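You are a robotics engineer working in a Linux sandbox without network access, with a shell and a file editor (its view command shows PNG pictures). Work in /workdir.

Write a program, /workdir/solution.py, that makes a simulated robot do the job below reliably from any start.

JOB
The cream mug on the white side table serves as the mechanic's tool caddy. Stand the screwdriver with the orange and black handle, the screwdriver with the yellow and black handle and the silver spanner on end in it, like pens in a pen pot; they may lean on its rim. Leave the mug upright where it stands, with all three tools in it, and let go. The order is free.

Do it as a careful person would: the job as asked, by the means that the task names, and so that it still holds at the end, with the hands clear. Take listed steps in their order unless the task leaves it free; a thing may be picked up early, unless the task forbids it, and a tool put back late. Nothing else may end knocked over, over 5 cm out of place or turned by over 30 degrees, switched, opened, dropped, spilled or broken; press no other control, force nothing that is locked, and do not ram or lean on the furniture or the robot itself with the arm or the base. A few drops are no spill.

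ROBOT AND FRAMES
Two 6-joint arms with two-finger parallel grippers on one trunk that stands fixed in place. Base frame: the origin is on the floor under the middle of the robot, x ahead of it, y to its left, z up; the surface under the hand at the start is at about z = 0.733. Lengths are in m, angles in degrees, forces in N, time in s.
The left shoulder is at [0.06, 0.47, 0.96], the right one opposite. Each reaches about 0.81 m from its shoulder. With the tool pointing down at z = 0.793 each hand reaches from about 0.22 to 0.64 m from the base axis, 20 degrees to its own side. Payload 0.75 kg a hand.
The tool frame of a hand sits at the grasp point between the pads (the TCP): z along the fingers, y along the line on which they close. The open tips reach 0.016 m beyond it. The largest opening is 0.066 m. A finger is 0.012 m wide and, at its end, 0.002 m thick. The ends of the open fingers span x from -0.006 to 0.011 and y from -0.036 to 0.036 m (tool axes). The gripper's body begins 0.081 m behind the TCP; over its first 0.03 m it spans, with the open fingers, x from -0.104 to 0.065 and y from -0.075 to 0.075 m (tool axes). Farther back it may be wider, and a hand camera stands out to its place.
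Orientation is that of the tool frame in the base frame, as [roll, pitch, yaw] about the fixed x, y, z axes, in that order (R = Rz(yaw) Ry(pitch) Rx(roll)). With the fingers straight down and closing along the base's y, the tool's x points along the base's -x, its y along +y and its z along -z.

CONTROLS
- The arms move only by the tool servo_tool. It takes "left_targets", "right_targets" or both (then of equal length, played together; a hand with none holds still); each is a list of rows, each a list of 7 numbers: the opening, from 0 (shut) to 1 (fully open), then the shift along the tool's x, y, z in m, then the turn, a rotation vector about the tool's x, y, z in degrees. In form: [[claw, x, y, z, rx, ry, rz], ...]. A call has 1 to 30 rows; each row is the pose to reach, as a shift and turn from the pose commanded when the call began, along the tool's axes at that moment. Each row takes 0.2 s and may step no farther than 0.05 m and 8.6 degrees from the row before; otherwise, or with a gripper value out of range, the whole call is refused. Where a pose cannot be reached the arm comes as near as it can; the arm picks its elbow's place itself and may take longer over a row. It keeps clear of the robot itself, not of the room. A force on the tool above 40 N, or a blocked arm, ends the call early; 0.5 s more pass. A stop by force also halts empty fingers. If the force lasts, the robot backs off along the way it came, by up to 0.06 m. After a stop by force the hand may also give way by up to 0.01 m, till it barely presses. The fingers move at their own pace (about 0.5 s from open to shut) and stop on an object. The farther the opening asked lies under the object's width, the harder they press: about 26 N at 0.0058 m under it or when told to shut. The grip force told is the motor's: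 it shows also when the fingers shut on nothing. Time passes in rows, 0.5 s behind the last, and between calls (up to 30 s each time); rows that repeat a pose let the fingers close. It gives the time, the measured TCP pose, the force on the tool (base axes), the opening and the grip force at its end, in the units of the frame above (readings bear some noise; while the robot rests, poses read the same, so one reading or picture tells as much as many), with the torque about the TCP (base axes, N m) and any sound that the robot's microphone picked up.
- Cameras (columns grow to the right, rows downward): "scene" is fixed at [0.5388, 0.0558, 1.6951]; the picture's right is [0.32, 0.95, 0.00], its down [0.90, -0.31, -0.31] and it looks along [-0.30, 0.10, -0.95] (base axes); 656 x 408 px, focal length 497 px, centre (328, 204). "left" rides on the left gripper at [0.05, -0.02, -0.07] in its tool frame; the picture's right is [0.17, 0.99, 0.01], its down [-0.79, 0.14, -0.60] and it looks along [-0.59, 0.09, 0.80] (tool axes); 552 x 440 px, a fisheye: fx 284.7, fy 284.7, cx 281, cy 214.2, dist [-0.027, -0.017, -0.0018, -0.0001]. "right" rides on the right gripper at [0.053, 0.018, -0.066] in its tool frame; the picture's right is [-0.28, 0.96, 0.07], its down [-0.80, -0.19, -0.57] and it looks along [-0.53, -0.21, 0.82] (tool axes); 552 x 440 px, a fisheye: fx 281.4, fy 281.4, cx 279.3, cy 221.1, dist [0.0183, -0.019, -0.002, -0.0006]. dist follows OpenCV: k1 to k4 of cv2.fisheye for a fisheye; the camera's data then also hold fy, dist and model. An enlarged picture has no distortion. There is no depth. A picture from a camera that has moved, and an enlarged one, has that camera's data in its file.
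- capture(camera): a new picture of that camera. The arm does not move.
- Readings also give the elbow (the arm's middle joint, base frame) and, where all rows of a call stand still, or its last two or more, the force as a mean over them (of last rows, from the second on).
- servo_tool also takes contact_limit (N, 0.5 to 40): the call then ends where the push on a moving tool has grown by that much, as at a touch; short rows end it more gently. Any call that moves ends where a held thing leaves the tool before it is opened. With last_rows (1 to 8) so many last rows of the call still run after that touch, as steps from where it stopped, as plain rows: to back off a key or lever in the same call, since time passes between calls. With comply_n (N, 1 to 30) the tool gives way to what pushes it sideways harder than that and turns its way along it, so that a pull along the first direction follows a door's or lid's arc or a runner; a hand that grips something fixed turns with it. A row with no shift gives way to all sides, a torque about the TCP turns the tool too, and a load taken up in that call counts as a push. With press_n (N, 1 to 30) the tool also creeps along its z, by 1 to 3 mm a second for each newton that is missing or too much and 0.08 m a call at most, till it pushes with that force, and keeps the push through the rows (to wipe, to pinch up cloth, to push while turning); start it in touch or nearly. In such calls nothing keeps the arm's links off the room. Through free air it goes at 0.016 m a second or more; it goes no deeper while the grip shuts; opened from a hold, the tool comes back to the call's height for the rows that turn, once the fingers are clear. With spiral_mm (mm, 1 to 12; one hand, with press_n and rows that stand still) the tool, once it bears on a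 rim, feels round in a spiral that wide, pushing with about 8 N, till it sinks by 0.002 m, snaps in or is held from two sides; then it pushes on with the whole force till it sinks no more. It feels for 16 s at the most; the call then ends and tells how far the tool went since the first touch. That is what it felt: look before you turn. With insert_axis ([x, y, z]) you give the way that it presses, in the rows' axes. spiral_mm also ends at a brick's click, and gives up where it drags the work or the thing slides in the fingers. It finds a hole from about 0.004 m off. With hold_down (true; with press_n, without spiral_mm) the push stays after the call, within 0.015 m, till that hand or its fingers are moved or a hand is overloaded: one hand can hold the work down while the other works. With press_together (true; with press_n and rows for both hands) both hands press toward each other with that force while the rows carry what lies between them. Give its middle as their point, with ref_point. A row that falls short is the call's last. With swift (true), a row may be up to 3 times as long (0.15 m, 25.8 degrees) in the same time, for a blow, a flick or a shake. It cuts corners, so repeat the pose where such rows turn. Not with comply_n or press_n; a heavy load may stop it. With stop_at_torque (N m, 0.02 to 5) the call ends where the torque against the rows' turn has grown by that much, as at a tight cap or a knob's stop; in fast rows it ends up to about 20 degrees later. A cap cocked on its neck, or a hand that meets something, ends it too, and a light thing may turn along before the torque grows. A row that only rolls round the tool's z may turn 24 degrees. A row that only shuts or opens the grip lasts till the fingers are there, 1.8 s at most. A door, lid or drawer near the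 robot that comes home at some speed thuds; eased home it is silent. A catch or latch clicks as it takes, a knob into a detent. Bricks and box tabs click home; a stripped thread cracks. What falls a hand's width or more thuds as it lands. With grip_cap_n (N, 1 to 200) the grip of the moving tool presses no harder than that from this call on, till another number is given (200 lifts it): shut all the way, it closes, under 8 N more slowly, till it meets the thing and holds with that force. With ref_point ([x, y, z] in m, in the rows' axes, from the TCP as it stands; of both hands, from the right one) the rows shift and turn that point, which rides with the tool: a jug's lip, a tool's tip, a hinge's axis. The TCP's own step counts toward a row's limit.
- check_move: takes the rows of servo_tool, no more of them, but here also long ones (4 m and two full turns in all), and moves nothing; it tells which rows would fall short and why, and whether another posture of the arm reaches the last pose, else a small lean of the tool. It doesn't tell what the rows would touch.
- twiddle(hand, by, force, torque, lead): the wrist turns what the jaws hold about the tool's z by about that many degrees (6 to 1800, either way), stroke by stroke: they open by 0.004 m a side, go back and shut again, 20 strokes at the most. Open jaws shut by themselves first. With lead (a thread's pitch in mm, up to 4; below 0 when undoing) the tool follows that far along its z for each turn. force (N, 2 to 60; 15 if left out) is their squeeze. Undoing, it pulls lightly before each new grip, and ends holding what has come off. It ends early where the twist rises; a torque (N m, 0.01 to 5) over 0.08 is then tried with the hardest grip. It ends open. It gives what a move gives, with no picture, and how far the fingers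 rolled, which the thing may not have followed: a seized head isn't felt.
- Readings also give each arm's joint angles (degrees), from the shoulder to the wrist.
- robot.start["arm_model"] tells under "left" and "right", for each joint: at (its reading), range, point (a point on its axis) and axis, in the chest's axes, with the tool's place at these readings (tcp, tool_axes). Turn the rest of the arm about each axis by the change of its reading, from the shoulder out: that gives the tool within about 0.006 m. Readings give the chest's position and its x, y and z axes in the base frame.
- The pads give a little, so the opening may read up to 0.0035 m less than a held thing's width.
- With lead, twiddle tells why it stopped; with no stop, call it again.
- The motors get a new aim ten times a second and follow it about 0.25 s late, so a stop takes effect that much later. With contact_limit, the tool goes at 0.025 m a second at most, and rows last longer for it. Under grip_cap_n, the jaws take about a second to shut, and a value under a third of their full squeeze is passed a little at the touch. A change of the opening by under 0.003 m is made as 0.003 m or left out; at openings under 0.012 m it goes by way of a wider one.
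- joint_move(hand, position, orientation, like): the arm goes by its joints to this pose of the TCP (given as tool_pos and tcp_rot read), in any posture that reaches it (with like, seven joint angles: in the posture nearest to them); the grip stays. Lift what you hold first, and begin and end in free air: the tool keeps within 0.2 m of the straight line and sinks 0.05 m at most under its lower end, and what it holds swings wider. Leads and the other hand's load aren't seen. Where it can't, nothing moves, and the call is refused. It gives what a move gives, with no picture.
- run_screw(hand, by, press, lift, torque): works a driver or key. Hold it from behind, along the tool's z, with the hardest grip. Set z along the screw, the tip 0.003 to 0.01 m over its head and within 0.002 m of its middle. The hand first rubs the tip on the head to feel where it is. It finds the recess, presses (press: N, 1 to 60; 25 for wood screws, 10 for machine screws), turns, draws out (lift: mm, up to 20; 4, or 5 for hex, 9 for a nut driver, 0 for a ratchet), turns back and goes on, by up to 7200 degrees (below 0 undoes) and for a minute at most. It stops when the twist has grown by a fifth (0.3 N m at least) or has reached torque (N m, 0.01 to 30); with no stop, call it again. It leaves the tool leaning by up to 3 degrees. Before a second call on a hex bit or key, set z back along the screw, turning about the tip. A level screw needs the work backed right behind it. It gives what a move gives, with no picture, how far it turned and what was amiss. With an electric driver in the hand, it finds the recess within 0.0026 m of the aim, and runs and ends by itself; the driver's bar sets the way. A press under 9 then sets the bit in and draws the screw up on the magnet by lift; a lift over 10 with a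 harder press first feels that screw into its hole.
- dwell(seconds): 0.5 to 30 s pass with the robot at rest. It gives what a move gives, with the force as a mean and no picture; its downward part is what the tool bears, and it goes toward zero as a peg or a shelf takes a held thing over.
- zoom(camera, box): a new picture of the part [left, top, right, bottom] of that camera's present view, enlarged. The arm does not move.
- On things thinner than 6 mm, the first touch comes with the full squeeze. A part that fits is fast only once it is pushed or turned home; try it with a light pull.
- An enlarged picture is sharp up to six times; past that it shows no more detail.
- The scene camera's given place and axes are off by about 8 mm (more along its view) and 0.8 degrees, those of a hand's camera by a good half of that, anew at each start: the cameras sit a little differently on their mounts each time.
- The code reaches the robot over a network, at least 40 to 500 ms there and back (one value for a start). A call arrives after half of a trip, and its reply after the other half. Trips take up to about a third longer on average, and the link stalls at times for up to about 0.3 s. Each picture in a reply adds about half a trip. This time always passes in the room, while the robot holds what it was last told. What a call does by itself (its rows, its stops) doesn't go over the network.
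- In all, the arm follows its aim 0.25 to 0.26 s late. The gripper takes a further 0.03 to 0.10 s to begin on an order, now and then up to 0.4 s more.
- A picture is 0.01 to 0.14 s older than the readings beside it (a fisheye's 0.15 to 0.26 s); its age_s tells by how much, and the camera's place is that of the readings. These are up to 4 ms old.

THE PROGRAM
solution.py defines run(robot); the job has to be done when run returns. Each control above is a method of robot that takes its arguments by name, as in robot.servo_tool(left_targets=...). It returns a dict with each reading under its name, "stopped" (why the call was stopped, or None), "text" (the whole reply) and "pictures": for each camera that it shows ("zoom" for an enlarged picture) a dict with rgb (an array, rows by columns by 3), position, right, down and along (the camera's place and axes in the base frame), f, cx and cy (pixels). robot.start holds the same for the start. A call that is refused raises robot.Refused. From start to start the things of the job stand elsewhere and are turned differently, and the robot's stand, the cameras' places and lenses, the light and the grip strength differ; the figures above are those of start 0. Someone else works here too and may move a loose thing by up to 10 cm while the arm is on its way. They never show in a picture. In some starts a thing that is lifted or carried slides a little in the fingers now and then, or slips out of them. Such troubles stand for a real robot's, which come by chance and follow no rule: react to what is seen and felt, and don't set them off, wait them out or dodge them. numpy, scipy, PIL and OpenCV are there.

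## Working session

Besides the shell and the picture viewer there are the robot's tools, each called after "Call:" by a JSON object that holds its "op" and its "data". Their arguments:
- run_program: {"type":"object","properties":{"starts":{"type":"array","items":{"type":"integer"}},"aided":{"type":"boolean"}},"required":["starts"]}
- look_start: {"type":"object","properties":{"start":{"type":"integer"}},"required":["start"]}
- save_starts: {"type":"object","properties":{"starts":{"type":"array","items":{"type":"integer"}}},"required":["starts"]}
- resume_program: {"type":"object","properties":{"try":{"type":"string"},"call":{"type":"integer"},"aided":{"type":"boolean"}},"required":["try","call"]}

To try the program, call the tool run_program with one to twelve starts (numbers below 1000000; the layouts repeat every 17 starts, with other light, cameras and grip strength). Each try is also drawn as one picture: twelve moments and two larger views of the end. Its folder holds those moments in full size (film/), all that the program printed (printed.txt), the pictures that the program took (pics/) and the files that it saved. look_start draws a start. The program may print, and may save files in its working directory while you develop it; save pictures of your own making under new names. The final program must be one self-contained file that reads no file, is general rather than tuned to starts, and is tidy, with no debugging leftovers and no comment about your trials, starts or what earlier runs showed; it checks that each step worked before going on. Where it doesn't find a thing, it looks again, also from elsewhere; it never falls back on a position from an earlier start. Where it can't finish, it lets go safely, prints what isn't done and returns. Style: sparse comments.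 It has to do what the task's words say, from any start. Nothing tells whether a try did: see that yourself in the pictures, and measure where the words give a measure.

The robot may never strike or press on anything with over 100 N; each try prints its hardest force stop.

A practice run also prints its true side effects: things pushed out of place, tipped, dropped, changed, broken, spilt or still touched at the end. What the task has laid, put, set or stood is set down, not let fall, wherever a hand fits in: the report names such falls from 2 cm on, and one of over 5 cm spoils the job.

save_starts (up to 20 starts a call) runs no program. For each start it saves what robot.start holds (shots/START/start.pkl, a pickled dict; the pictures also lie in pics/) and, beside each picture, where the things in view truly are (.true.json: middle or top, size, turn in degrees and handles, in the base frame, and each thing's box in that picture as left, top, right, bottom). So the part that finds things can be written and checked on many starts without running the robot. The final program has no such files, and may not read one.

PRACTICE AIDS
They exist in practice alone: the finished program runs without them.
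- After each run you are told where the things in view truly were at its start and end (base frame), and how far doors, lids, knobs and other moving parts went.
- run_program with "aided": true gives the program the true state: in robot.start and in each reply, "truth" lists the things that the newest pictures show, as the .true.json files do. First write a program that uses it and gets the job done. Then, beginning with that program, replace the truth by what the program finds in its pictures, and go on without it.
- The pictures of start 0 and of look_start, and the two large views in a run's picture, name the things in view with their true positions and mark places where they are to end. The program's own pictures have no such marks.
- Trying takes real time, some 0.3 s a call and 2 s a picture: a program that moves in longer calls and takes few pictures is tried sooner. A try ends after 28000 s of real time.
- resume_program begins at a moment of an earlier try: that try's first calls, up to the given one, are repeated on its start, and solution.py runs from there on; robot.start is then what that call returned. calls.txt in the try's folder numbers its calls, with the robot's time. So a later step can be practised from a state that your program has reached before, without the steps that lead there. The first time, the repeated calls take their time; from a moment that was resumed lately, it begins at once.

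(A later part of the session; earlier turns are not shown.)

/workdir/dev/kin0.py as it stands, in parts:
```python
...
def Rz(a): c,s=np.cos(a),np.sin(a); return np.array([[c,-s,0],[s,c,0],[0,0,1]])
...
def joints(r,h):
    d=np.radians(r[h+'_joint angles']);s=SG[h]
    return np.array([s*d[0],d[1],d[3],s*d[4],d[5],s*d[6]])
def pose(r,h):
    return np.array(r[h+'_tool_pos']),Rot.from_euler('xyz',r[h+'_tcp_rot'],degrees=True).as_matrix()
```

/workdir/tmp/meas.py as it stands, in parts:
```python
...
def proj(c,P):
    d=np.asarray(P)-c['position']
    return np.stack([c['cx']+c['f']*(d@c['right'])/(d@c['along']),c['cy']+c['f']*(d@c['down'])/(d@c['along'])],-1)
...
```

View /workdir/tmp/a.png

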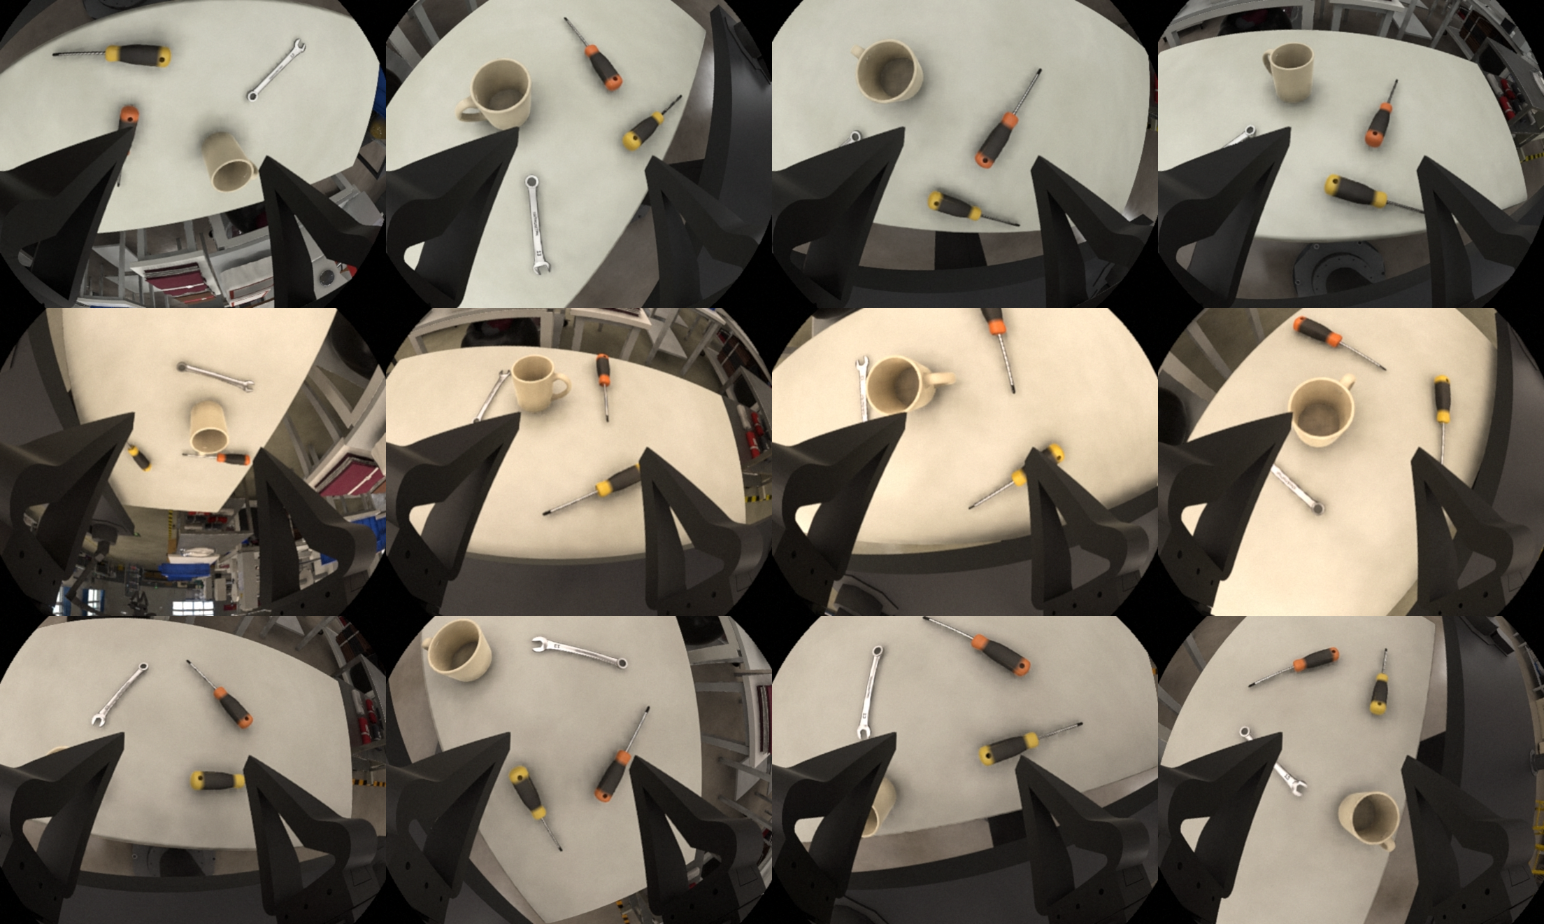

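```bash
cd /workdir; cat > dev/vis0.py <<'EOF'
import numpy as np, cv2
from scipy.spatial.transform import Rotation as Rot
from scipy.optimize import least_squares
from scipy.ndimage import map_coordinates
def unit(v): return v/np.linalg.norm(v,axis=-1,keepdims=True)
class View:
    def __init__(s,pic):
        s.rgb=pic['rgb'];s.pos=np.array(pic['position'],float)
        s.R=Rot.from_matrix(np.array([pic['right'],pic['down'],pic['along']]).T).as_matrix()
        s.f=np.array([pic['f'],pic.get('fy',pic['f'])]);s.c=np.array([pic['cx'],pic['cy']])-0.5
        s.k=pic.get('dist') if pic.get('model')=='fisheye' else None
        L=np.log(cv2.GaussianBlur(s.rgb.astype(np.float32),(0,0),0.8)+20)
        Y=L.mean(2);C=cv2.GaussianBlur(np.dstack([L[...,0]-L[...,1],L[...,2]-(L[...,0]+L[...,1])/2]),(0,0),1.0)
        F=np.dstack([Y,2.5*C])
        s.gx=cv2.Sobel(F,cv2.CV_32F,1,0)/8;s.gy=cv2.Sobel(F,cv2.CV_32F,0,1)/8
        xx,yy,xy=(s.gx**2).sum(2),(s.gy**2).sum(2),(s.gx*s.gy).sum(2)
        s.AB=np.dstack([xx-yy,2*xy])/(xx+yy+0.03**2)[...,None]
    def cam(s,d):
        r=np.hypot(d[...,0],d[...,1])+1e-12
        if s.k is None: g=1/np.maximum(d[...,2],1e-6)
        else:
            t=np.arctan2(r,d[...,2]);t2=t*t;k=s.k
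            g=t*(1+t2*(k[0]+t2*(k[1]+t2*(k[2]+t2*k[3]))))/r
        return d[...,:2]*g[...,None]*s.f+s.c
    def project(s,P): return s.cam((P-s.pos)@s.R)
def sample(im,uv):
    sh=uv.shape[:-1];u=uv.reshape(-1,uv.shape[-2],2).astype(np.float32)
    return cv2.remap(im,u[...,0],u[...,1],cv2.INTER_LINEAR).reshape(sh+im.shape[2:])
PROF=np.array([[0.008,0.0163],[0.02,0.0165],[0.05,0.0163],[0.062,0.0158],[0.072,0.0142],[0.083,0.0123],[0.097,0.0132]])
def driver(butt,d,eye):
    s=np.r_[np.linspace(0.012,0.097,14),np.linspace(0.135,0.2,8)]
    r=np.where(s<0.105,np.interp(s,*PROF.T),0.003)
    side=unit(np.cross(d,butt-eye));P=[];N=[]
    for sg in (1,-1):
        P.append(butt+s[:,None]*d+sg*r[:,None]*side);N.append(np.tile(sg*side,(len(s),1)))
    T=[np.tile(d,(2*len(s),1))]
    P.append([butt+0.204*d]*4);T.append([side]*4)
    return np.vstack(P),np.vstack(T)
def circle(c,r,n,a0=0,a1=2*np.pi):
    a=np.linspace(a0,a1,n,endpoint=False);z=0*a
    return c+r*np.c_[np.cos(a),np.sin(a),z],np.c_[-np.sin(a),np.cos(a),z]
def mug(c,eye):
    P,T=circle(c+[0,0,0.094],0.0352,36)
    side=unit(np.cross([0,0,1],c-eye));h=np.linspace(0.02,0.085,6)[:,None]*[0,0,1]
    if np.hypot(*(c-eye)[:2])>0.12:
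        P=np.vstack([P,c+h+0.0385*side,c+h-0.0385*side]);T=np.vstack([T,np.tile([0,0,1],(12,1))])
    return P,T
def spanner(e,d):
    w=np.cross([0,0,1],d);a=np.arctan2(d[1],d[0])
    s=np.linspace(0.03,0.13,10);r=np.interp(s,[0.03,0.13],[0.0055,0.0068])
    L=[circle(e+0.0105*d+[0,0,0.004],0.0073,10),circle(e+0.0105*d+[0,0,0.004],0.0105,8,a+1,a+2*np.pi-1)]
    for sg in (1,-1): L.append((e+s[:,None]*d+sg*r[:,None]*w+[0,0,0.002],np.tile(d,(10,1))))
    return np.vstack([l[0] for l in L]),np.vstack([l[1] for l in L])
def truth_model(things,eye):
    L=[]
    for t in things:
        y=np.radians(t['yaw']);d=np.array([np.cos(y),np.sin(y),0])
        if 'screw' in t['name']: L.append(driver(np.array(t['centre'])-0.102*d,d,eye))
        if t['name']=='rod pot': L.append(mug(np.array(t['top'])-[0,0,0.007],eye))
        if t['name']=='spanner': L.append(spanner(np.array(t['centre'])-0.087*d,d))
    return np.vstack([l[0] for l in L]),np.vstack([l[1] for l in L])
def pnp(v,things):
    P,T=truth_model(things,v.pos)
    D=(P-v.pos)@v.R;TT=T@v.R
    def pr(x,D): return v.cam(Rot.from_rotvec(x[:3]).apply(D-x[3:]))
    g=np.radians(np.arange(-7,7.1,0.5));gz=np.radians(np.arange(-6,6.1,1.0))
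    X=np.stack(np.meshgrid(g,g,gz),-1).reshape(-1,3)
    t=unit(v.cam(D+1e-4*TT)-v.cam(D));w=np.c_[t[:,1]**2-t[:,0]**2,-2*t[:,0]*t[:,1]]
    M=Rot.from_rotvec(X).as_matrix()
    piv=np.array([0,0,0.085])
    uv=v.cam(np.einsum('kij,nj->kni',M,D-piv)+piv)
    sc=(sample(cv2.GaussianBlur(v.AB,(0,0),2.5),uv)*w).sum(-1).mean(1)
    i=sc.argmax();x=np.r_[X[i],piv-M[i].T@piv]
    from scipy.optimize import minimize
    for sg in (2.5,1.2):
        AB=cv2.GaussianBlur(v.AB,(0,0),sg)
        S=np.diag([1,1,1,0.3,0.3,0.3])*0.01; S[3,1]=0.0033;S[4,0]=-0.0033
        x=x+S@minimize(lambda y:-(sample(AB,pr(x+S@y,D))*w).sum(-1).mean(),np.zeros(6),method='Nelder-Mead',options=dict(initial_simplex=np.vstack([np.zeros(6),np.eye(6)]),xatol=0.02,fatol=1e-4)).x
    for rad in (3,2,2):
        uv=pr(x,D);t=unit(pr(x,D+1e-4*TT)-uv);n=np.c_[-t[:,1],t[:,0]]
        o=np.arange(-rad,rad+0.01,0.25);q=uv[:,None]+o[None,:,None]*n[:,None]
        m=np.linalg.norm(sample(v.gx,q)*n[:,None,:1]+sample(v.gy,q)*n[:,None,1:],axis=-1)
        j=m.argmax(1);ok=(m.max(1)>0.025)&(j>0)&(j<len(o)-1)
        tg=uv+o[j][:,None]*n
        res=least_squares(lambda x:((pr(x,D)-tg)*n).sum(1)[ok],x,loss='cauchy',f_scale=0.6);x=res.x
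    cov=np.linalg.pinv(res.jac.T@res.jac)*0.6**2
    return v.pos+v.R@x[3:],v.R@Rot.from_rotvec(x[:3]).as_matrix().T,ok.mean(),np.sqrt(np.mean(res.fun**2)),np.degrees(np.sqrt(np.trace(cov[:3,:3]))),pr(x,D),ok
EOF
cat > tmp/err.py <<'EOF'
import sys;sys.path.insert(0,'dev')
from vis0 import *;from kin0 import *
np.set_printoptions(precision=1,suppress=True,linewidth=200,floatmode='fixed')
ims=[];out={}
for s in (9,12,14):
    st,sc,log=pickle.load(open(f'runs/004_start{s}/log.pkl','rb'))
    print(s);out[s]=[]
    for i,(q,r,pic) in enumerate(log):
        v=View(pic);pos,R,ok,rms,sd,uv,oks=pnp(v,st['truth'])
        p,Rt=pose(r,'left')
        E=R@v.R.T;pt=pos+E@(p-v.pos);e=np.degrees(Rot.from_matrix(E).as_rotvec())
        q=joints(r,'left');A=Rz(q[0])
        if ok>0.6:
            print('%2d'%i,np.degrees(q).round().astype(int),'rot arm',A.T@e,'tool',Rt.T@e,'dp arm',A.T@(pt-p)*1000,'%.2f %.2f %.2f'%(ok,rms,sd))
            out[s].append((q,p,Rt,pt,E@Rt))
        if i%6==2:
            im=v.rgb.copy()
            for u,o in zip(uv,oks): cv2.circle(im,tuple(np.round(u).astype(int)),1,(0,255,0) if o else (255,0,0),-1)
            ims.append(im)
pickle.dump(out,open('tmp/err.pkl','wb'))
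cv2.imwrite('tmp/a.png',np.vstack([np.hstack(ims[0:12:4]),np.hstack(ims[1:12:4])])[...,::-1])
EOF
python3 tmp/err.py
```

```text
9
 0 [-39  11  85  -4  86   4] rot arm [-0.7  0.3 -1.6] tool [0.6 0.4 1.6] dp arm [ 4.7  5.6 -2.4] 0.77 0.75 0.32
 1 [-40  31  57  -1  93  28] rot arm [ 0.5  0.3 -1.3] tool [-0.3  0.6  1.3] dp arm [ 6.5  0.2 -5.3] 0.78 0.74 0.32
 2 [-58  37  48   8 101 -28] rot arm [-1.1  0.9 -0.8] tool [0.5 1.2 1.1] dp arm [5.8 4.2 1.8] 0.82 0.66 0.43
 3 [-38  34  59 -20  95 -66] rot arm [-1.1 -0.3 -1.5] tool [0.2 1.0 1.6] dp arm [ 0.7  2.3 -6.1] 0.77 0.81 0.37
 4 [-24  48  42 -44  99 -89] rot arm [-2.2 -1.1 -0.9] tool [0.3 1.9 1.7] dp arm [ -4.2   3.5 -11.5] 0.73 0.70 0.25
 5 [-24  29  76 -46  79 -88] rot arm [-3.2 -1.4 -0.6] tool [0.2 3.2 1.4] dp arm [ -4.4  10.7 -11.0] 0.71 0.66 0.29
 6 [-22  23  86 -48  72 -91] rot arm [-0.5 -0.1 -1.4] tool [-1.0  0.3  1.0] dp arm [ 2.3 -3.0 -7.7] 0.86 0.72 0.23
 7 [ -20   14   93  -48   66 -101] rot arm [-0.1 -0.1 -1.2] tool [-0.8 -0.0  0.9] dp arm [ 3.3 -3.6 -6.9] 0.82 0.77 0.28
 8 [ -26   12  104  -50   46 -104] rot arm [-0.0 -0.0 -1.3] tool [-0.9 -0.1  0.9] dp arm [ 4.4 -3.4 -5.4] 0.83 0.75 0.24
 9 [ -43   24   75  -16   67 -115] rot arm [-2.3 -1.4 -1.3] tool [-0.3  2.8  1.0] dp arm [-0.5  6.6 -2.1] 0.80 0.79 0.35
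10 [ -54   32   56   -5   73 -157] rot arm [-2.0 -1.4 -1.1] tool [-1.6  2.1  0.5] dp arm [2.1 4.3 0.3] 0.77 0.80 0.34
11 [ -50   38   52   -1   71 -168] rot arm [-0.7 -2.1 -1.9] tool [-0.8  2.3  1.6] dp arm [-2.1 -0.9 -3.8] 0.75 0.88 0.27
12 [-50  48  36  21 101  66] rot arm [ 0.0 -0.7 -1.7] tool [-1.2 -0.4  1.4] dp arm [ 3.0  1.6 -6.0] 0.72 0.74 0.24
13 [-57  48  35  22 100  64] rot arm [-0.3 -1.3 -1.8] tool [-1.5 -1.1  1.2] dp arm [ 1.1  3.8 -4.2] 0.74 0.79 0.31
14 [-51  49  31  10  84 143] rot arm [-0.3 -2.2 -2.0] tool [-2.2  1.5  1.4] dp arm [-1.3 -0.0 -4.9] 0.79 0.83 0.26
15 [-57  34  58  13  74 150] rot arm [-0.8 -1.9 -1.9] tool [-2.1  1.5  1.2] dp arm [ 0.5  1.7 -1.9] 0.77 0.84 0.23
16 [-74  21  82  45  75  89] rot arm [-1.2 -0.2 -1.6] tool [-1.5 -1.1  0.9] dp arm [7.8 6.0 4.7] 0.88 0.68 0.38
17 [-72  17  93  47  60  93] rot arm [-1.4 -0.5 -1.8] tool [-2.0 -1.1  0.6] dp arm [7.5 5.0 5.1] 0.94 0.76 0.33
18 [-73  11 101  48  51  94] rot arm [-1.2 -0.3 -1.7] tool [-1.8 -1.0  0.6] dp arm [9.3 2.9 6.4] 0.92 0.71 0.34
19 [-68  11 106  52  41 108] rot arm [-0.7 -0.8 -2.2] tool [-2.2  0.4  0.8] dp arm [ 6.2 -0.8  2.0] 0.71 0.65 0.45
20 [-79  10 115  76  52  69] rot arm [ 0.0 -0.6 -2.6] tool [-2.5  0.4  0.9] dp arm [ 5.2 -0.6 -1.1] 0.78 0.81 0.37
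21 [-90   6 112  65  70  73] rot arm [ 0.0  0.0 -1.9] tool [-1.6  0.2  1.0] dp arm [9.8 0.5 0.6] 0.81 0.73 0.51
22 [-90  15 104  65  70  71] rot arm [ 0.2  0.5 -1.5] tool [-1.1  0.2  1.2] dp arm [12.9 -1.0 -0.6] 0.79 0.63 0.40
23 [-92  21  90  60  83  67] rot arm [-0.4  0.9 -0.9] tool [-0.3 -0.3  1.3] dp arm [16.9  2.0  4.5] 0.80 0.67 0.53
24 [-13   4  91 -15  81  88] rot arm [ 1.0 -1.5 -0.4] tool [-1.4  0.8  0.9] dp arm [-1.7 -0.8 -5.5] 0.87 0.71 0.35
25 [-28  -1 103  -9  66  54] rot arm [ 1.4 -0.5 -1.1] tool [-0.9  0.7  1.4] dp arm [ 4.0 -1.5 -2.5] 0.64 0.67 0.40
12
 0 [-33   8  87  -4  86  10] rot arm [ 0.4 -0.7 -2.9] tool [-0.6 -0.4  2.9] dp arm [-0.7  2.2  2.1] 0.86 0.78 0.28
 1 [-21  -2 103 -10  69  61] rot arm [ 0.1 -0.0 -2.9] tool [ 0.6 -0.1  2.9] dp arm [0.6 7.0 1.7] 0.71 0.76 0.27
 2 [ -6   3  89 -15  83  94] rot arm [ 0.7 -1.1 -2.3] tool [-0.4  0.5  2.6] dp arm [-3.8  4.9 -1.6] 0.81 0.77 0.33
 3 [-71  12  91  46  72  89] rot arm [ 1.3  1.9 -2.2] tool [-0.0  0.8  3.1] dp arm [ 5.7 -3.4  6.3] 0.87 0.86 0.33
 4 [-68  10 101  47  56  95] rot arm [ 1.8  1.6 -2.5] tool [-0.1  0.9  3.3] dp arm [ 4.2 -4.3  6.0] 0.87 0.87 0.25
 5 [-69   5 108  48  48  96] rot arm [ 2.2  1.2 -1.9] tool [0.3 1.0 3.0] dp arm [ 5.6 -5.9  6.9] 0.87 0.93 0.28
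 7 [-75   4 123  78  48  69] rot arm [ 1.8  1.4 -1.4] tool [-0.0  0.8  2.5] dp arm [ 6.5 -6.6  5.0] 0.74 0.82 0.32
 8 [-87   7 114  68  67  69] rot arm [ 1.1  2.3 -2.6] tool [-0.9  0.7  3.4] dp arm [ 5.6 -4.8  4.1] 0.84 0.81 0.34
 9 [-88  -2 120  66  68  74] rot arm [ 1.2  2.2 -2.3] tool [-0.7  0.8  3.2] dp arm [ 5.2 -4.6  4.3] 0.77 0.71 0.35
10 [-80  59  28  60 110  87] rot arm [-0.5  2.6 -1.2] tool [0.2 0.4 2.9] dp arm [ 7.9 -1.8  6.1] 0.76 0.76 0.47
11 [-50  53  24  22 106 112] rot arm [ 0.5  1.1 -1.2] tool [0.8 0.4 1.5] dp arm [6.5 1.4 9.0] 0.73 0.74 0.28
12 [-51  52  30  20  93 132] rot arm [ 1.1  1.6 -3.2] tool [0.9 0.3 3.7] dp arm [ 2.9 -2.2  2.1] 0.74 0.91 0.27
13 [-50  50  34  17  88 137] rot arm [ 1.9  1.4 -1.9] tool [1.7 0.6 2.4] dp arm [ 5.6 -3.9  5.2] 0.66 0.73 0.26
15 [-54  37  51  22  93  65] rot arm [ 0.6  0.7 -1.7] tool [-0.3  0.6  1.8] dp arm [4.1 0.3 8.3] 0.64 0.79 0.27
16 [-46  40  49  21  95  68] rot arm [ 0.3 -0.4 -0.8] tool [-0.7  0.1  0.6] dp arm [-2.6  2.2  8.8] 0.63 0.91 0.27
17 [-33  31  62 -20  96 -61] rot arm [ 0.9 -1.7 -1.9] tool [ 0.3 -1.5  2.2] dp arm [ 0.2 -1.0  4.8] 0.62 0.79 0.27
18 [-19  28  76 -45  83 -84] rot arm [ 0.7 -2.5 -0.6] tool [ 1.4 -0.7  2.2] dp arm [-1.1  2.2  3.2] 0.76 0.78 0.25
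19 [-14  14  91 -47  71 -98] rot arm [ 1.0 -2.4 -0.6] tool [ 1.4 -0.2  2.2] dp arm [-3.9  3.8  1.2] 0.78 0.84 0.29
20 [ -19   11  104  -50   52 -100] rot arm [ 1.6 -2.2 -1.1] tool [ 1.2 -0.1  2.7] dp arm [-3.4  1.8  0.7] 0.74 0.82 0.28
21 [ -38   20   79  -17   68 -110] rot arm [ 2.0 -1.3 -1.9] tool [ 1.3 -1.1  2.5] dp arm [ 1.2 -2.0  5.3] 0.76 0.74 0.25
22 [ -49   26   65   -7   70 -152] rot arm [ 2.4 -0.0 -1.9] tool [ 1.4 -0.9  2.5] dp arm [ 6.3 -2.7  5.0] 0.68 0.87 0.33
23 [ -46   32   60   -3   69 -163] rot arm [ 2.3 -0.2 -1.5] tool [ 1.7 -0.3  2.1] dp arm [ 6.5 -1.4  8.0] 0.66 0.88 0.30
24 [ -52   46   31    0  104 -123] rot arm [ 0.7  0.6 -2.4] tool [-0.1 -0.9  2.4] dp arm [6.0 0.9 2.3] 0.80 0.85 0.31
25 [-19  48  40 -44 104 -86] rot arm [ 0.4 -2.1 -0.4] tool [ 1.2 -0.9  1.6] dp arm [2.2 2.1 3.2] 0.78 0.81 0.28
14
 0 [-35   5  90  -4  87   8] rot arm [ 0.8 -1.9 -1.1] tool [-1.1 -1.7  1.2] dp arm [-3.9  0.3  0.6] 0.75 0.82 0.25
 1 [-22  -6 106 -10  69  59] rot arm [ 1.7 -2.4 -1.4] tool [-2.6  0.0  2.1] dp arm [-5.1 -2.0  2.7] 0.71 0.71 0.24
 3 [-72   3 109  48  51  94] rot arm [ 2.7  1.8 -0.2] tool [1.9 1.4 2.3] dp arm [ 22.2 -20.4   5.9] 0.66 0.81 0.76
 4 [-74  11  93  46  73  88] rot arm [ 1.5 -1.6 -1.9] tool [-2.3  1.8  0.4] dp arm [ -2.8 -10.8   3.8] 0.68 0.81 0.39
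 5 [-91   9 112  65  71  69] rot arm [ 1.2 -1.1 -2.0] tool [-2.1  1.4  0.1] dp arm [  1.5 -12.0   2.9] 0.66 0.69 0.36
 6 [-92  -3 119  64  72  73] rot arm [ 1.6 -1.3 -2.2] tool [-2.3  1.9  0.2] dp arm [ -2.2 -12.3   0.3] 0.64 0.84 0.51
 8 [-56  34  55  22  92  63] rot arm [ 1.1 -1.9 -1.3] tool [-2.5 -0.1  0.5] dp arm [-4.1 -5.9  6.6] 0.82 0.75 0.29
 9 [-47  36  55  21  93  66] rot arm [ 1.4 -3.3 -1.6] tool [-3.9 -0.2  0.2] dp arm [-9.7 -6.9  3.1] 0.74 0.81 0.30
10 [-51  45  36  22 103  60] rot arm [ 1.4 -3.5 -1.5] tool [-4.0 -0.9 -0.1] dp arm [-13.1  -7.2   4.2] 0.75 0.82 0.33
11 [-52  46  35  22 103 109] rot arm [ 1.4 -1.3 -1.3] tool [-1.2  1.9  0.7] dp arm [-0.8 -9.1  6.4] 0.74 0.79 0.38
12 [-53  45  39  20  89 129] rot arm [ 0.6 -5.1 -1.6] tool [-3.8  3.8 -0.2] dp arm [-17.6  -4.7   7.9] 0.66 0.83 0.40
13 [-48  38  51  10  76 143] rot arm [ 0.4 -3.6 -1.4] tool [-2.1  3.1  0.8] dp arm [-11.1  -2.9   8.4] 0.63 0.80 0.57
14 [-54  26  70  12  71 152] rot arm [ 0.9 -1.4 -1.3] tool [-0.2  1.7  1.2] dp arm [-1.0 -6.0  7.9] 0.76 0.78 0.38
15 [-82  58  30  59 111  86] rot arm [ 1.0 -1.0 -1.3] tool [-1.7  0.7 -0.4] dp arm [ -0.0 -12.7   5.3] 0.81 0.66 0.31
16 [-43  49  35  -8 118 -26] rot arm [-1.0 -1.9 -0.7] tool [ 1.3 -1.4  1.2] dp arm [-4.3  3.1  5.3] 0.74 0.75 0.22
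17 [-38  46  31 -20 111 -88] rot arm [ 0.6 -2.2 -1.1] tool [ 1.6 -1.0  1.7] dp arm [-9.0 -1.8  4.5] 0.65 0.83 0.47
19 [-20  24  81 -45  82 -84] rot arm [ 0.9 -3.9 -1.9] tool [ 1.5 -1.0  4.0] dp arm [-13.4  -0.6  -0.4] 0.67 0.89 0.40
20 [-15  10  96 -47  70 -98] rot arm [ 1.0 -2.3 -1.3] tool [ 1.0 -0.3  2.7] dp arm [-7.9  0.1  2.6] 0.76 0.76 0.30
21 [ -20    7  108  -50   51 -101] rot arm [ 1.4 -3.0 -2.0] tool [1.0 0.5 3.7] dp arm [-10.3  -3.0   2.4] 0.75 0.77 0.27
22 [-35  25  69 -20  94 -62] rot arm [-0.2 -1.7 -1.1] tool [ 1.1 -0.6  1.6] dp arm [-5.5  2.3  2.0] 0.79 0.73 0.31
23 [ -51   24   68   -6   70 -154] rot arm [ 0.8 -1.9 -1.3] tool [1.0 1.4 1.6] dp arm [-5.3 -4.7  7.7] 0.76 0.77 0.33
24 [ -48   29   65   -2   68 -165] rot arm [ 0.5 -2.0 -1.1] tool [0.6 1.8 1.3] dp arm [-5.6 -4.1  8.2] 0.79 0.72 0.34
25 [ -54   40   40    0  100 -124] rot arm [ 0.2 -1.7 -1.0] tool [1.5 0.8 1.0] dp arm [-5.0 -3.8  7.1] 0.72 0.69 0.36
```

View /workdir/tmp/a.png

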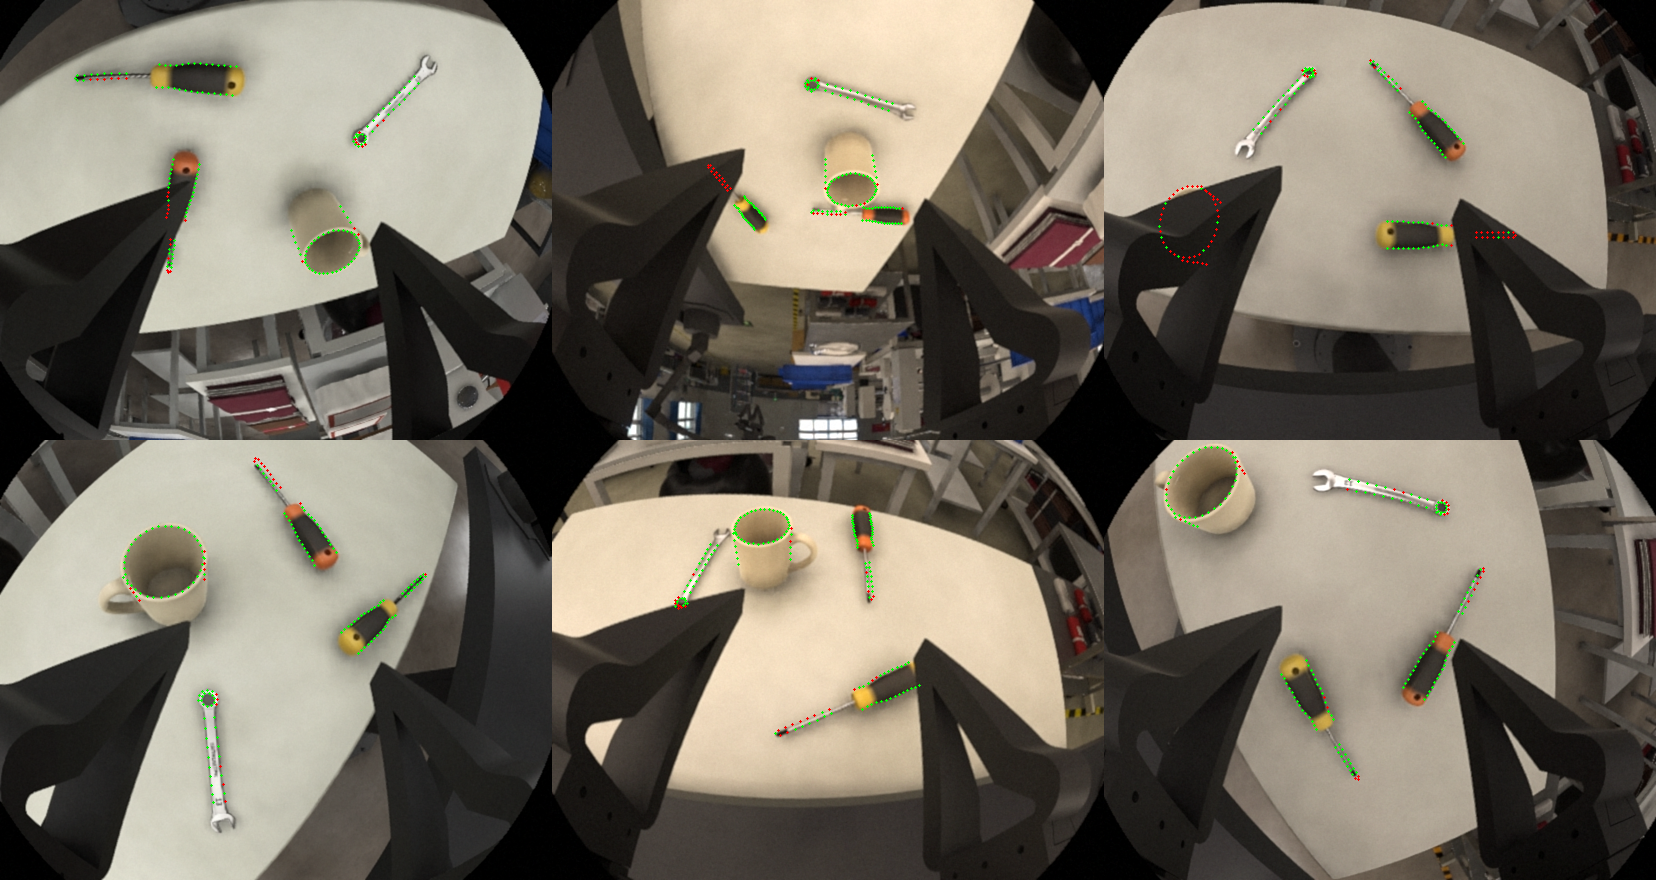

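```bash
cd /workdir; mkdir -p src; cat > src/a_geom.py <<'EOF'
"""Stand two screwdrivers and a spanner on end in the mug."""
import itertools
from dataclasses import dataclass, replace

import cv2
import numpy as np
from scipy.optimize import least_squares
from scipy.spatial.transform import Rotation

X, Y, UP = np.eye(3)
HANDS = ("left", "right")
SIDE = {"left": 1, "right": -1}

UPPER_ARM, FOREARM, HAND = np.array([0.05955, 0.0, 0.3]), 0.3, 0.1997
# Tighter than the joints' range: no stretched elbow and no straight wrist.
Q_MIN = np.radians([-130, -80, 36, -170, 16, -171])
Q_MAX = np.radians([130, 64, 165, 170, 121, 171])
PLATE_FRONT, PLATE_TOP = 0.168, 0.835
FINGER_REACH, FULL_OPENING = 0.016, 0.066

MUG_RADIUS, MUG_INNER, MUG_HEIGHT, MUG_FLOOR = 0.039, 0.035, 0.095, 0.007


# ---------------------------------------------------------------- geometry

def norm(v):
    return np.linalg.norm(v, axis=-1)


def unit(v):
    return v / np.maximum(norm(v), 1e-12)[..., None]


def turn(axis, degrees):
    return Rotation.from_rotvec(np.radians(np.asarray(degrees, float))[..., None] * axis).as_matrix()


def heading(degrees):
    a = np.radians(degrees)
    return np.stack([np.cos(a), np.sin(a), 0 * a], -1)


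def bearing(v):
    return np.degrees(np.arctan2(v[..., 1], v[..., 0]))


def segment_distance(points, a, b):
    t = np.clip((points - a) @ (b - a) / max((b - a) @ (b - a), 1e-12), 0, 1)
    return norm(points - a - t[..., None] * (b - a))


def shoulder(hand):
    return np.array([0.06, 0.47 * SIDE[hand], 0.96])


def forward(hand, q):
    """TCP position, tool axes and elbow for joint angles q (any batch shape)."""
    d = np.degrees(q)
    waist = turn(UP, d[..., 0])
    elbow = shoulder(hand) + waist @ turn(Y, d[..., 1]) @ UPPER_ARM
    fore = waist @ turn(Y, d[..., 1] + d[..., 2])
    R = fore @ turn(UP, d[..., 3]) @ turn(Y, d[..., 4]) @ turn(UP, d[..., 5])
    return elbow + FOREARM * fore[..., 2] + HAND * R[..., 2], R, elbow


def inverse(hand, p, R):
    """Joint angles with the elbow up and the wrist bent forward."""
    w = p - HAND * R[..., 2] - shoulder(hand)
    upper, crank = norm(UPPER_ARM), np.arctan2(UPPER_ARM[0], UPPER_ARM[2])
    bend = np.arccos(np.clip((norm(w) ** 2 - upper ** 2 - FOREARM ** 2) / (2 * upper * FOREARM), -1, 1))
    waist = np.arctan2(w[..., 1], w[..., 0])
    lift = np.arctan2(norm(w[..., :2]), w[..., 2]) - np.arctan2(FOREARM * np.sin(bend), upper + FOREARM * np.cos(bend))
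    fore = turn(UP, np.degrees(waist)) @ turn(Y, np.degrees(lift + bend))
    M = np.swapaxes(fore, -1, -2) @ R
    return np.stack([waist, lift - crank, bend + crank, np.arctan2(M[..., 1, 2], M[..., 0, 2]),
                     np.arccos(np.clip(M[..., 2, 2], -1, 1)), np.arctan2(M[..., 2, 1], -M[..., 2, 0])], -1)


def joint_margin(q):
    return np.degrees(np.minimum(q - Q_MIN, Q_MAX - q).min(-1))


def gripper_balls(hand, opening):
    """Balls (x, y, z, radius) in the tool frame that cover the gripper; the fingers' ends come first."""
    h = opening / 2
    half = [(0.002, h + 0.001, 0.010, 0.006), (0.001, h + 0.003, -0.008, 0.011), (0, h + 0.008, -0.030, 0.018),
            (0.012, h + 0.014, -0.056, 0.019), (-0.012, h + 0.014, -0.056, 0.019),
            (0.009, 0.060, -0.095, 0.023), (-0.009, 0.060, -0.095, 0.023), (0, 0.025, -0.102, 0.034)]
    balls = [(x, s * y, z, r) for x, y, z, r in half for s in (1, -1)]
    return np.array(balls + [(0.056, -0.015 * SIDE[hand], -0.076, 0.017), (-0.089, 0, -0.121, 0.036),
                             (-0.045, 0, -0.125, 0.024), (0, 0, -0.135, 0.035), (0, 0, -0.17, 0.036),
                             (0, 0, -0.2, 0.04)])


EOF
cat > tmp/feas.py <<'EOF'
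exec(open('src/a_geom.py').read())
import json
def clear(hand,q,op,tz,mug,mh):
    p,R,el=forward(hand,q);B=gripper_balls(hand,op)
    C=p[:,None]+np.einsum('nij,kj->nki',R,B[:,:3]);r=B[:,3]
    t=(C[...,2]-tz-r)[:,4:].min(1)
    pl=(np.hypot(np.maximum(C[...,0]-PLATE_FRONT,0),np.maximum(C[...,2]-PLATE_TOP,0))-r).min(1)
    m=(np.hypot(np.maximum(norm(C[...,:2]-mug[:2])-MUG_RADIUS,0),np.maximum(C[...,2]-tz-MUG_HEIGHT,0))-r).min(1)
    h=(norm(C-mh)-r-0.03).min(1)
    b=(segment_distance(C,shoulder(hand),shoulder(hand)-0.12*UP)-r-0.075).min(1)
    return np.min([t,pl,m,h,b],0)
for i in range(17):
    T=json.load(open(f'shots/{i}/pics/000_scene.true.json'))['things']
    mug=np.array([t for t in T if t['name']=='rod pot'][0]['top']);tz=mug[2]-0.007
    mh=np.array([t for t in T if t['name']=='mug'][0]['handles'][0])
    line=f'{i:2d} '
    for t in T:
        if t['name'] in('mug','rod pot'):continue
        d=heading(t['yaw']);c=np.array(t['centre']);sp=t['name']=='spanner'
        if sp: d=-d
        g=c-d*(0.032 if sp else 0.055);g[2]=tz+(0.016 if sp else 0.02)
        o=''
        for hand in HANDS:
          for side,nm in ((1,'A'),(-1,'B')):
            best=None
            for a in (20,10,0,-15,-30):
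                for ga in (0,10,-10,20,-20,30,-30):
                    R=turn(d,ga)@turn(np.cross(UP,d),-a)@np.c_[-side*d,side*np.cross(UP,d),-UP]
                    q=inverse(hand,np.array([g,g+0.08*UP]),R)
                    if joint_margin(q).min()>0 and clear(hand,q,0.04 if sp else 0.06,tz,mug,mh).min()>0.012 and best is None: best=(a,ga)
            if best: o+=f'{hand[0]}{nm}{best[0]}'+(f'/{best[1]} ' if best[1] else ' ')
        line+=f'| {o:34s}'
    for hand in HANDS:
      for side in (1,):
        s=''
        for az in range(-180,180,15):
            u=heading(az);be=np.radians(24);d=-(np.cos(be)*UP+np.sin(be)*u);n=np.sin(be)*UP-np.cos(be)*u
            R=turn(np.cross(n,d),-10)@np.c_[-side*d,side*np.cross(n,d),-n]
            g=mug-0.024*u-0.157*d
            q=inverse(hand,np.array([g,g-0.06*d,g-0.12*d]),R)
            s+='#' if joint_margin(q).min()>0 and np.ptp(q,axis=0).max()<1.2 and clear(hand,q,0.05,tz,mug,mh).min()>0.012 else '.'
        line+=' '+s
    print(line)
EOF
python3 tmp/feas.py
```

```text
 0 | lA10/20 lB10/20 rA0/-20 rB0/-20   | lA0 lB0                           | lA20/-10 lB10/-10                  .#########..#########... ........................
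 1 | lA20 lB20 rA20 rB20               | rA20 rB20                         | lA20 lB0                           ......###..####......... ........................
 2 | lA-30 lB-15 rA-30/20 rB-30/20     | rA20/-10 rB20/-10                 | lA20 lB20                          #########.......######## ........................
 3 | lA20 lB20 rA20/-10 rB20/-10       | lA20 lB20 rA20/10 rB20/10         | lA10/-20 lB20/-20                  #########..#########.... ........................
 4 | lA20 lB20 rA10/-20 rB10/-20       | lA20 lB20 rA-15/10 rB-15/10       | lA20/10 lB20/10                    #########......######### ........................
 5 | lA20/10 lB20/10 rA20/20 rB20/20   | rA20 rB20                         | lA20 lB20/10                       #########..########..... ........................
 6 | lB-15/20 rA20 rB20                | rA20 rB20                         | lA20/10 lB20/10                    ..######..######........ ...........####..#####..
 7 |                                   | lA20 lB20/20                      | lA0/-10 lB0/-10                    .########..########..... ........................
 8 | lA20/-20 lB20/-20 rA0/10 rB0/10   | lA20/20 lB20/20 rA0/10 rB0/10     | lA20 lB20                          ..#######...#######..... ........................
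 9 | lA20 lB20 rA0/20 rB0              | lA20/-10 lB20/-10 rA20 rB20       | lA20 lB20                          ......###..###.......... ........................
10 | lA10/-10 lB10/-10 rA-30/10 rB-30/10 | lA-30/10 lB-30/10                 | lA20/10 lB20                       #########..#.########### ........................
11 | rA20 rB20                         | lA20/20 lB20/20 rA-15/20 rB-15/20 | lA20 lB20/10                       .#########..########.... ........................
12 | lA0/10 lB0 rA20 rB20              |                                   | lA-15/20 lB10/10                   ...######..######....... ........................
13 | lA20/10 lB20/10 rA20 rB20         | rA20 rB20/-10                     | lA20 lB20                          ########..############## ........................
14 | lA20 lB20 rA10 rB10               | rA20 rB20/-10                     | lA20 lB10/-20                      #########..#########...# ........................
15 | lA20/-10 lB-15/-10 rA-15/-10 rB-15/-10 | lA20 lB20                         | lA20/20 lB20                       #########..#########...# ........................
16 | lA-30/-10 lB-30/-10 rA20 rB20     | rA20 rB20                         | lA20 lB20                          ..#######..########..... ........................
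```

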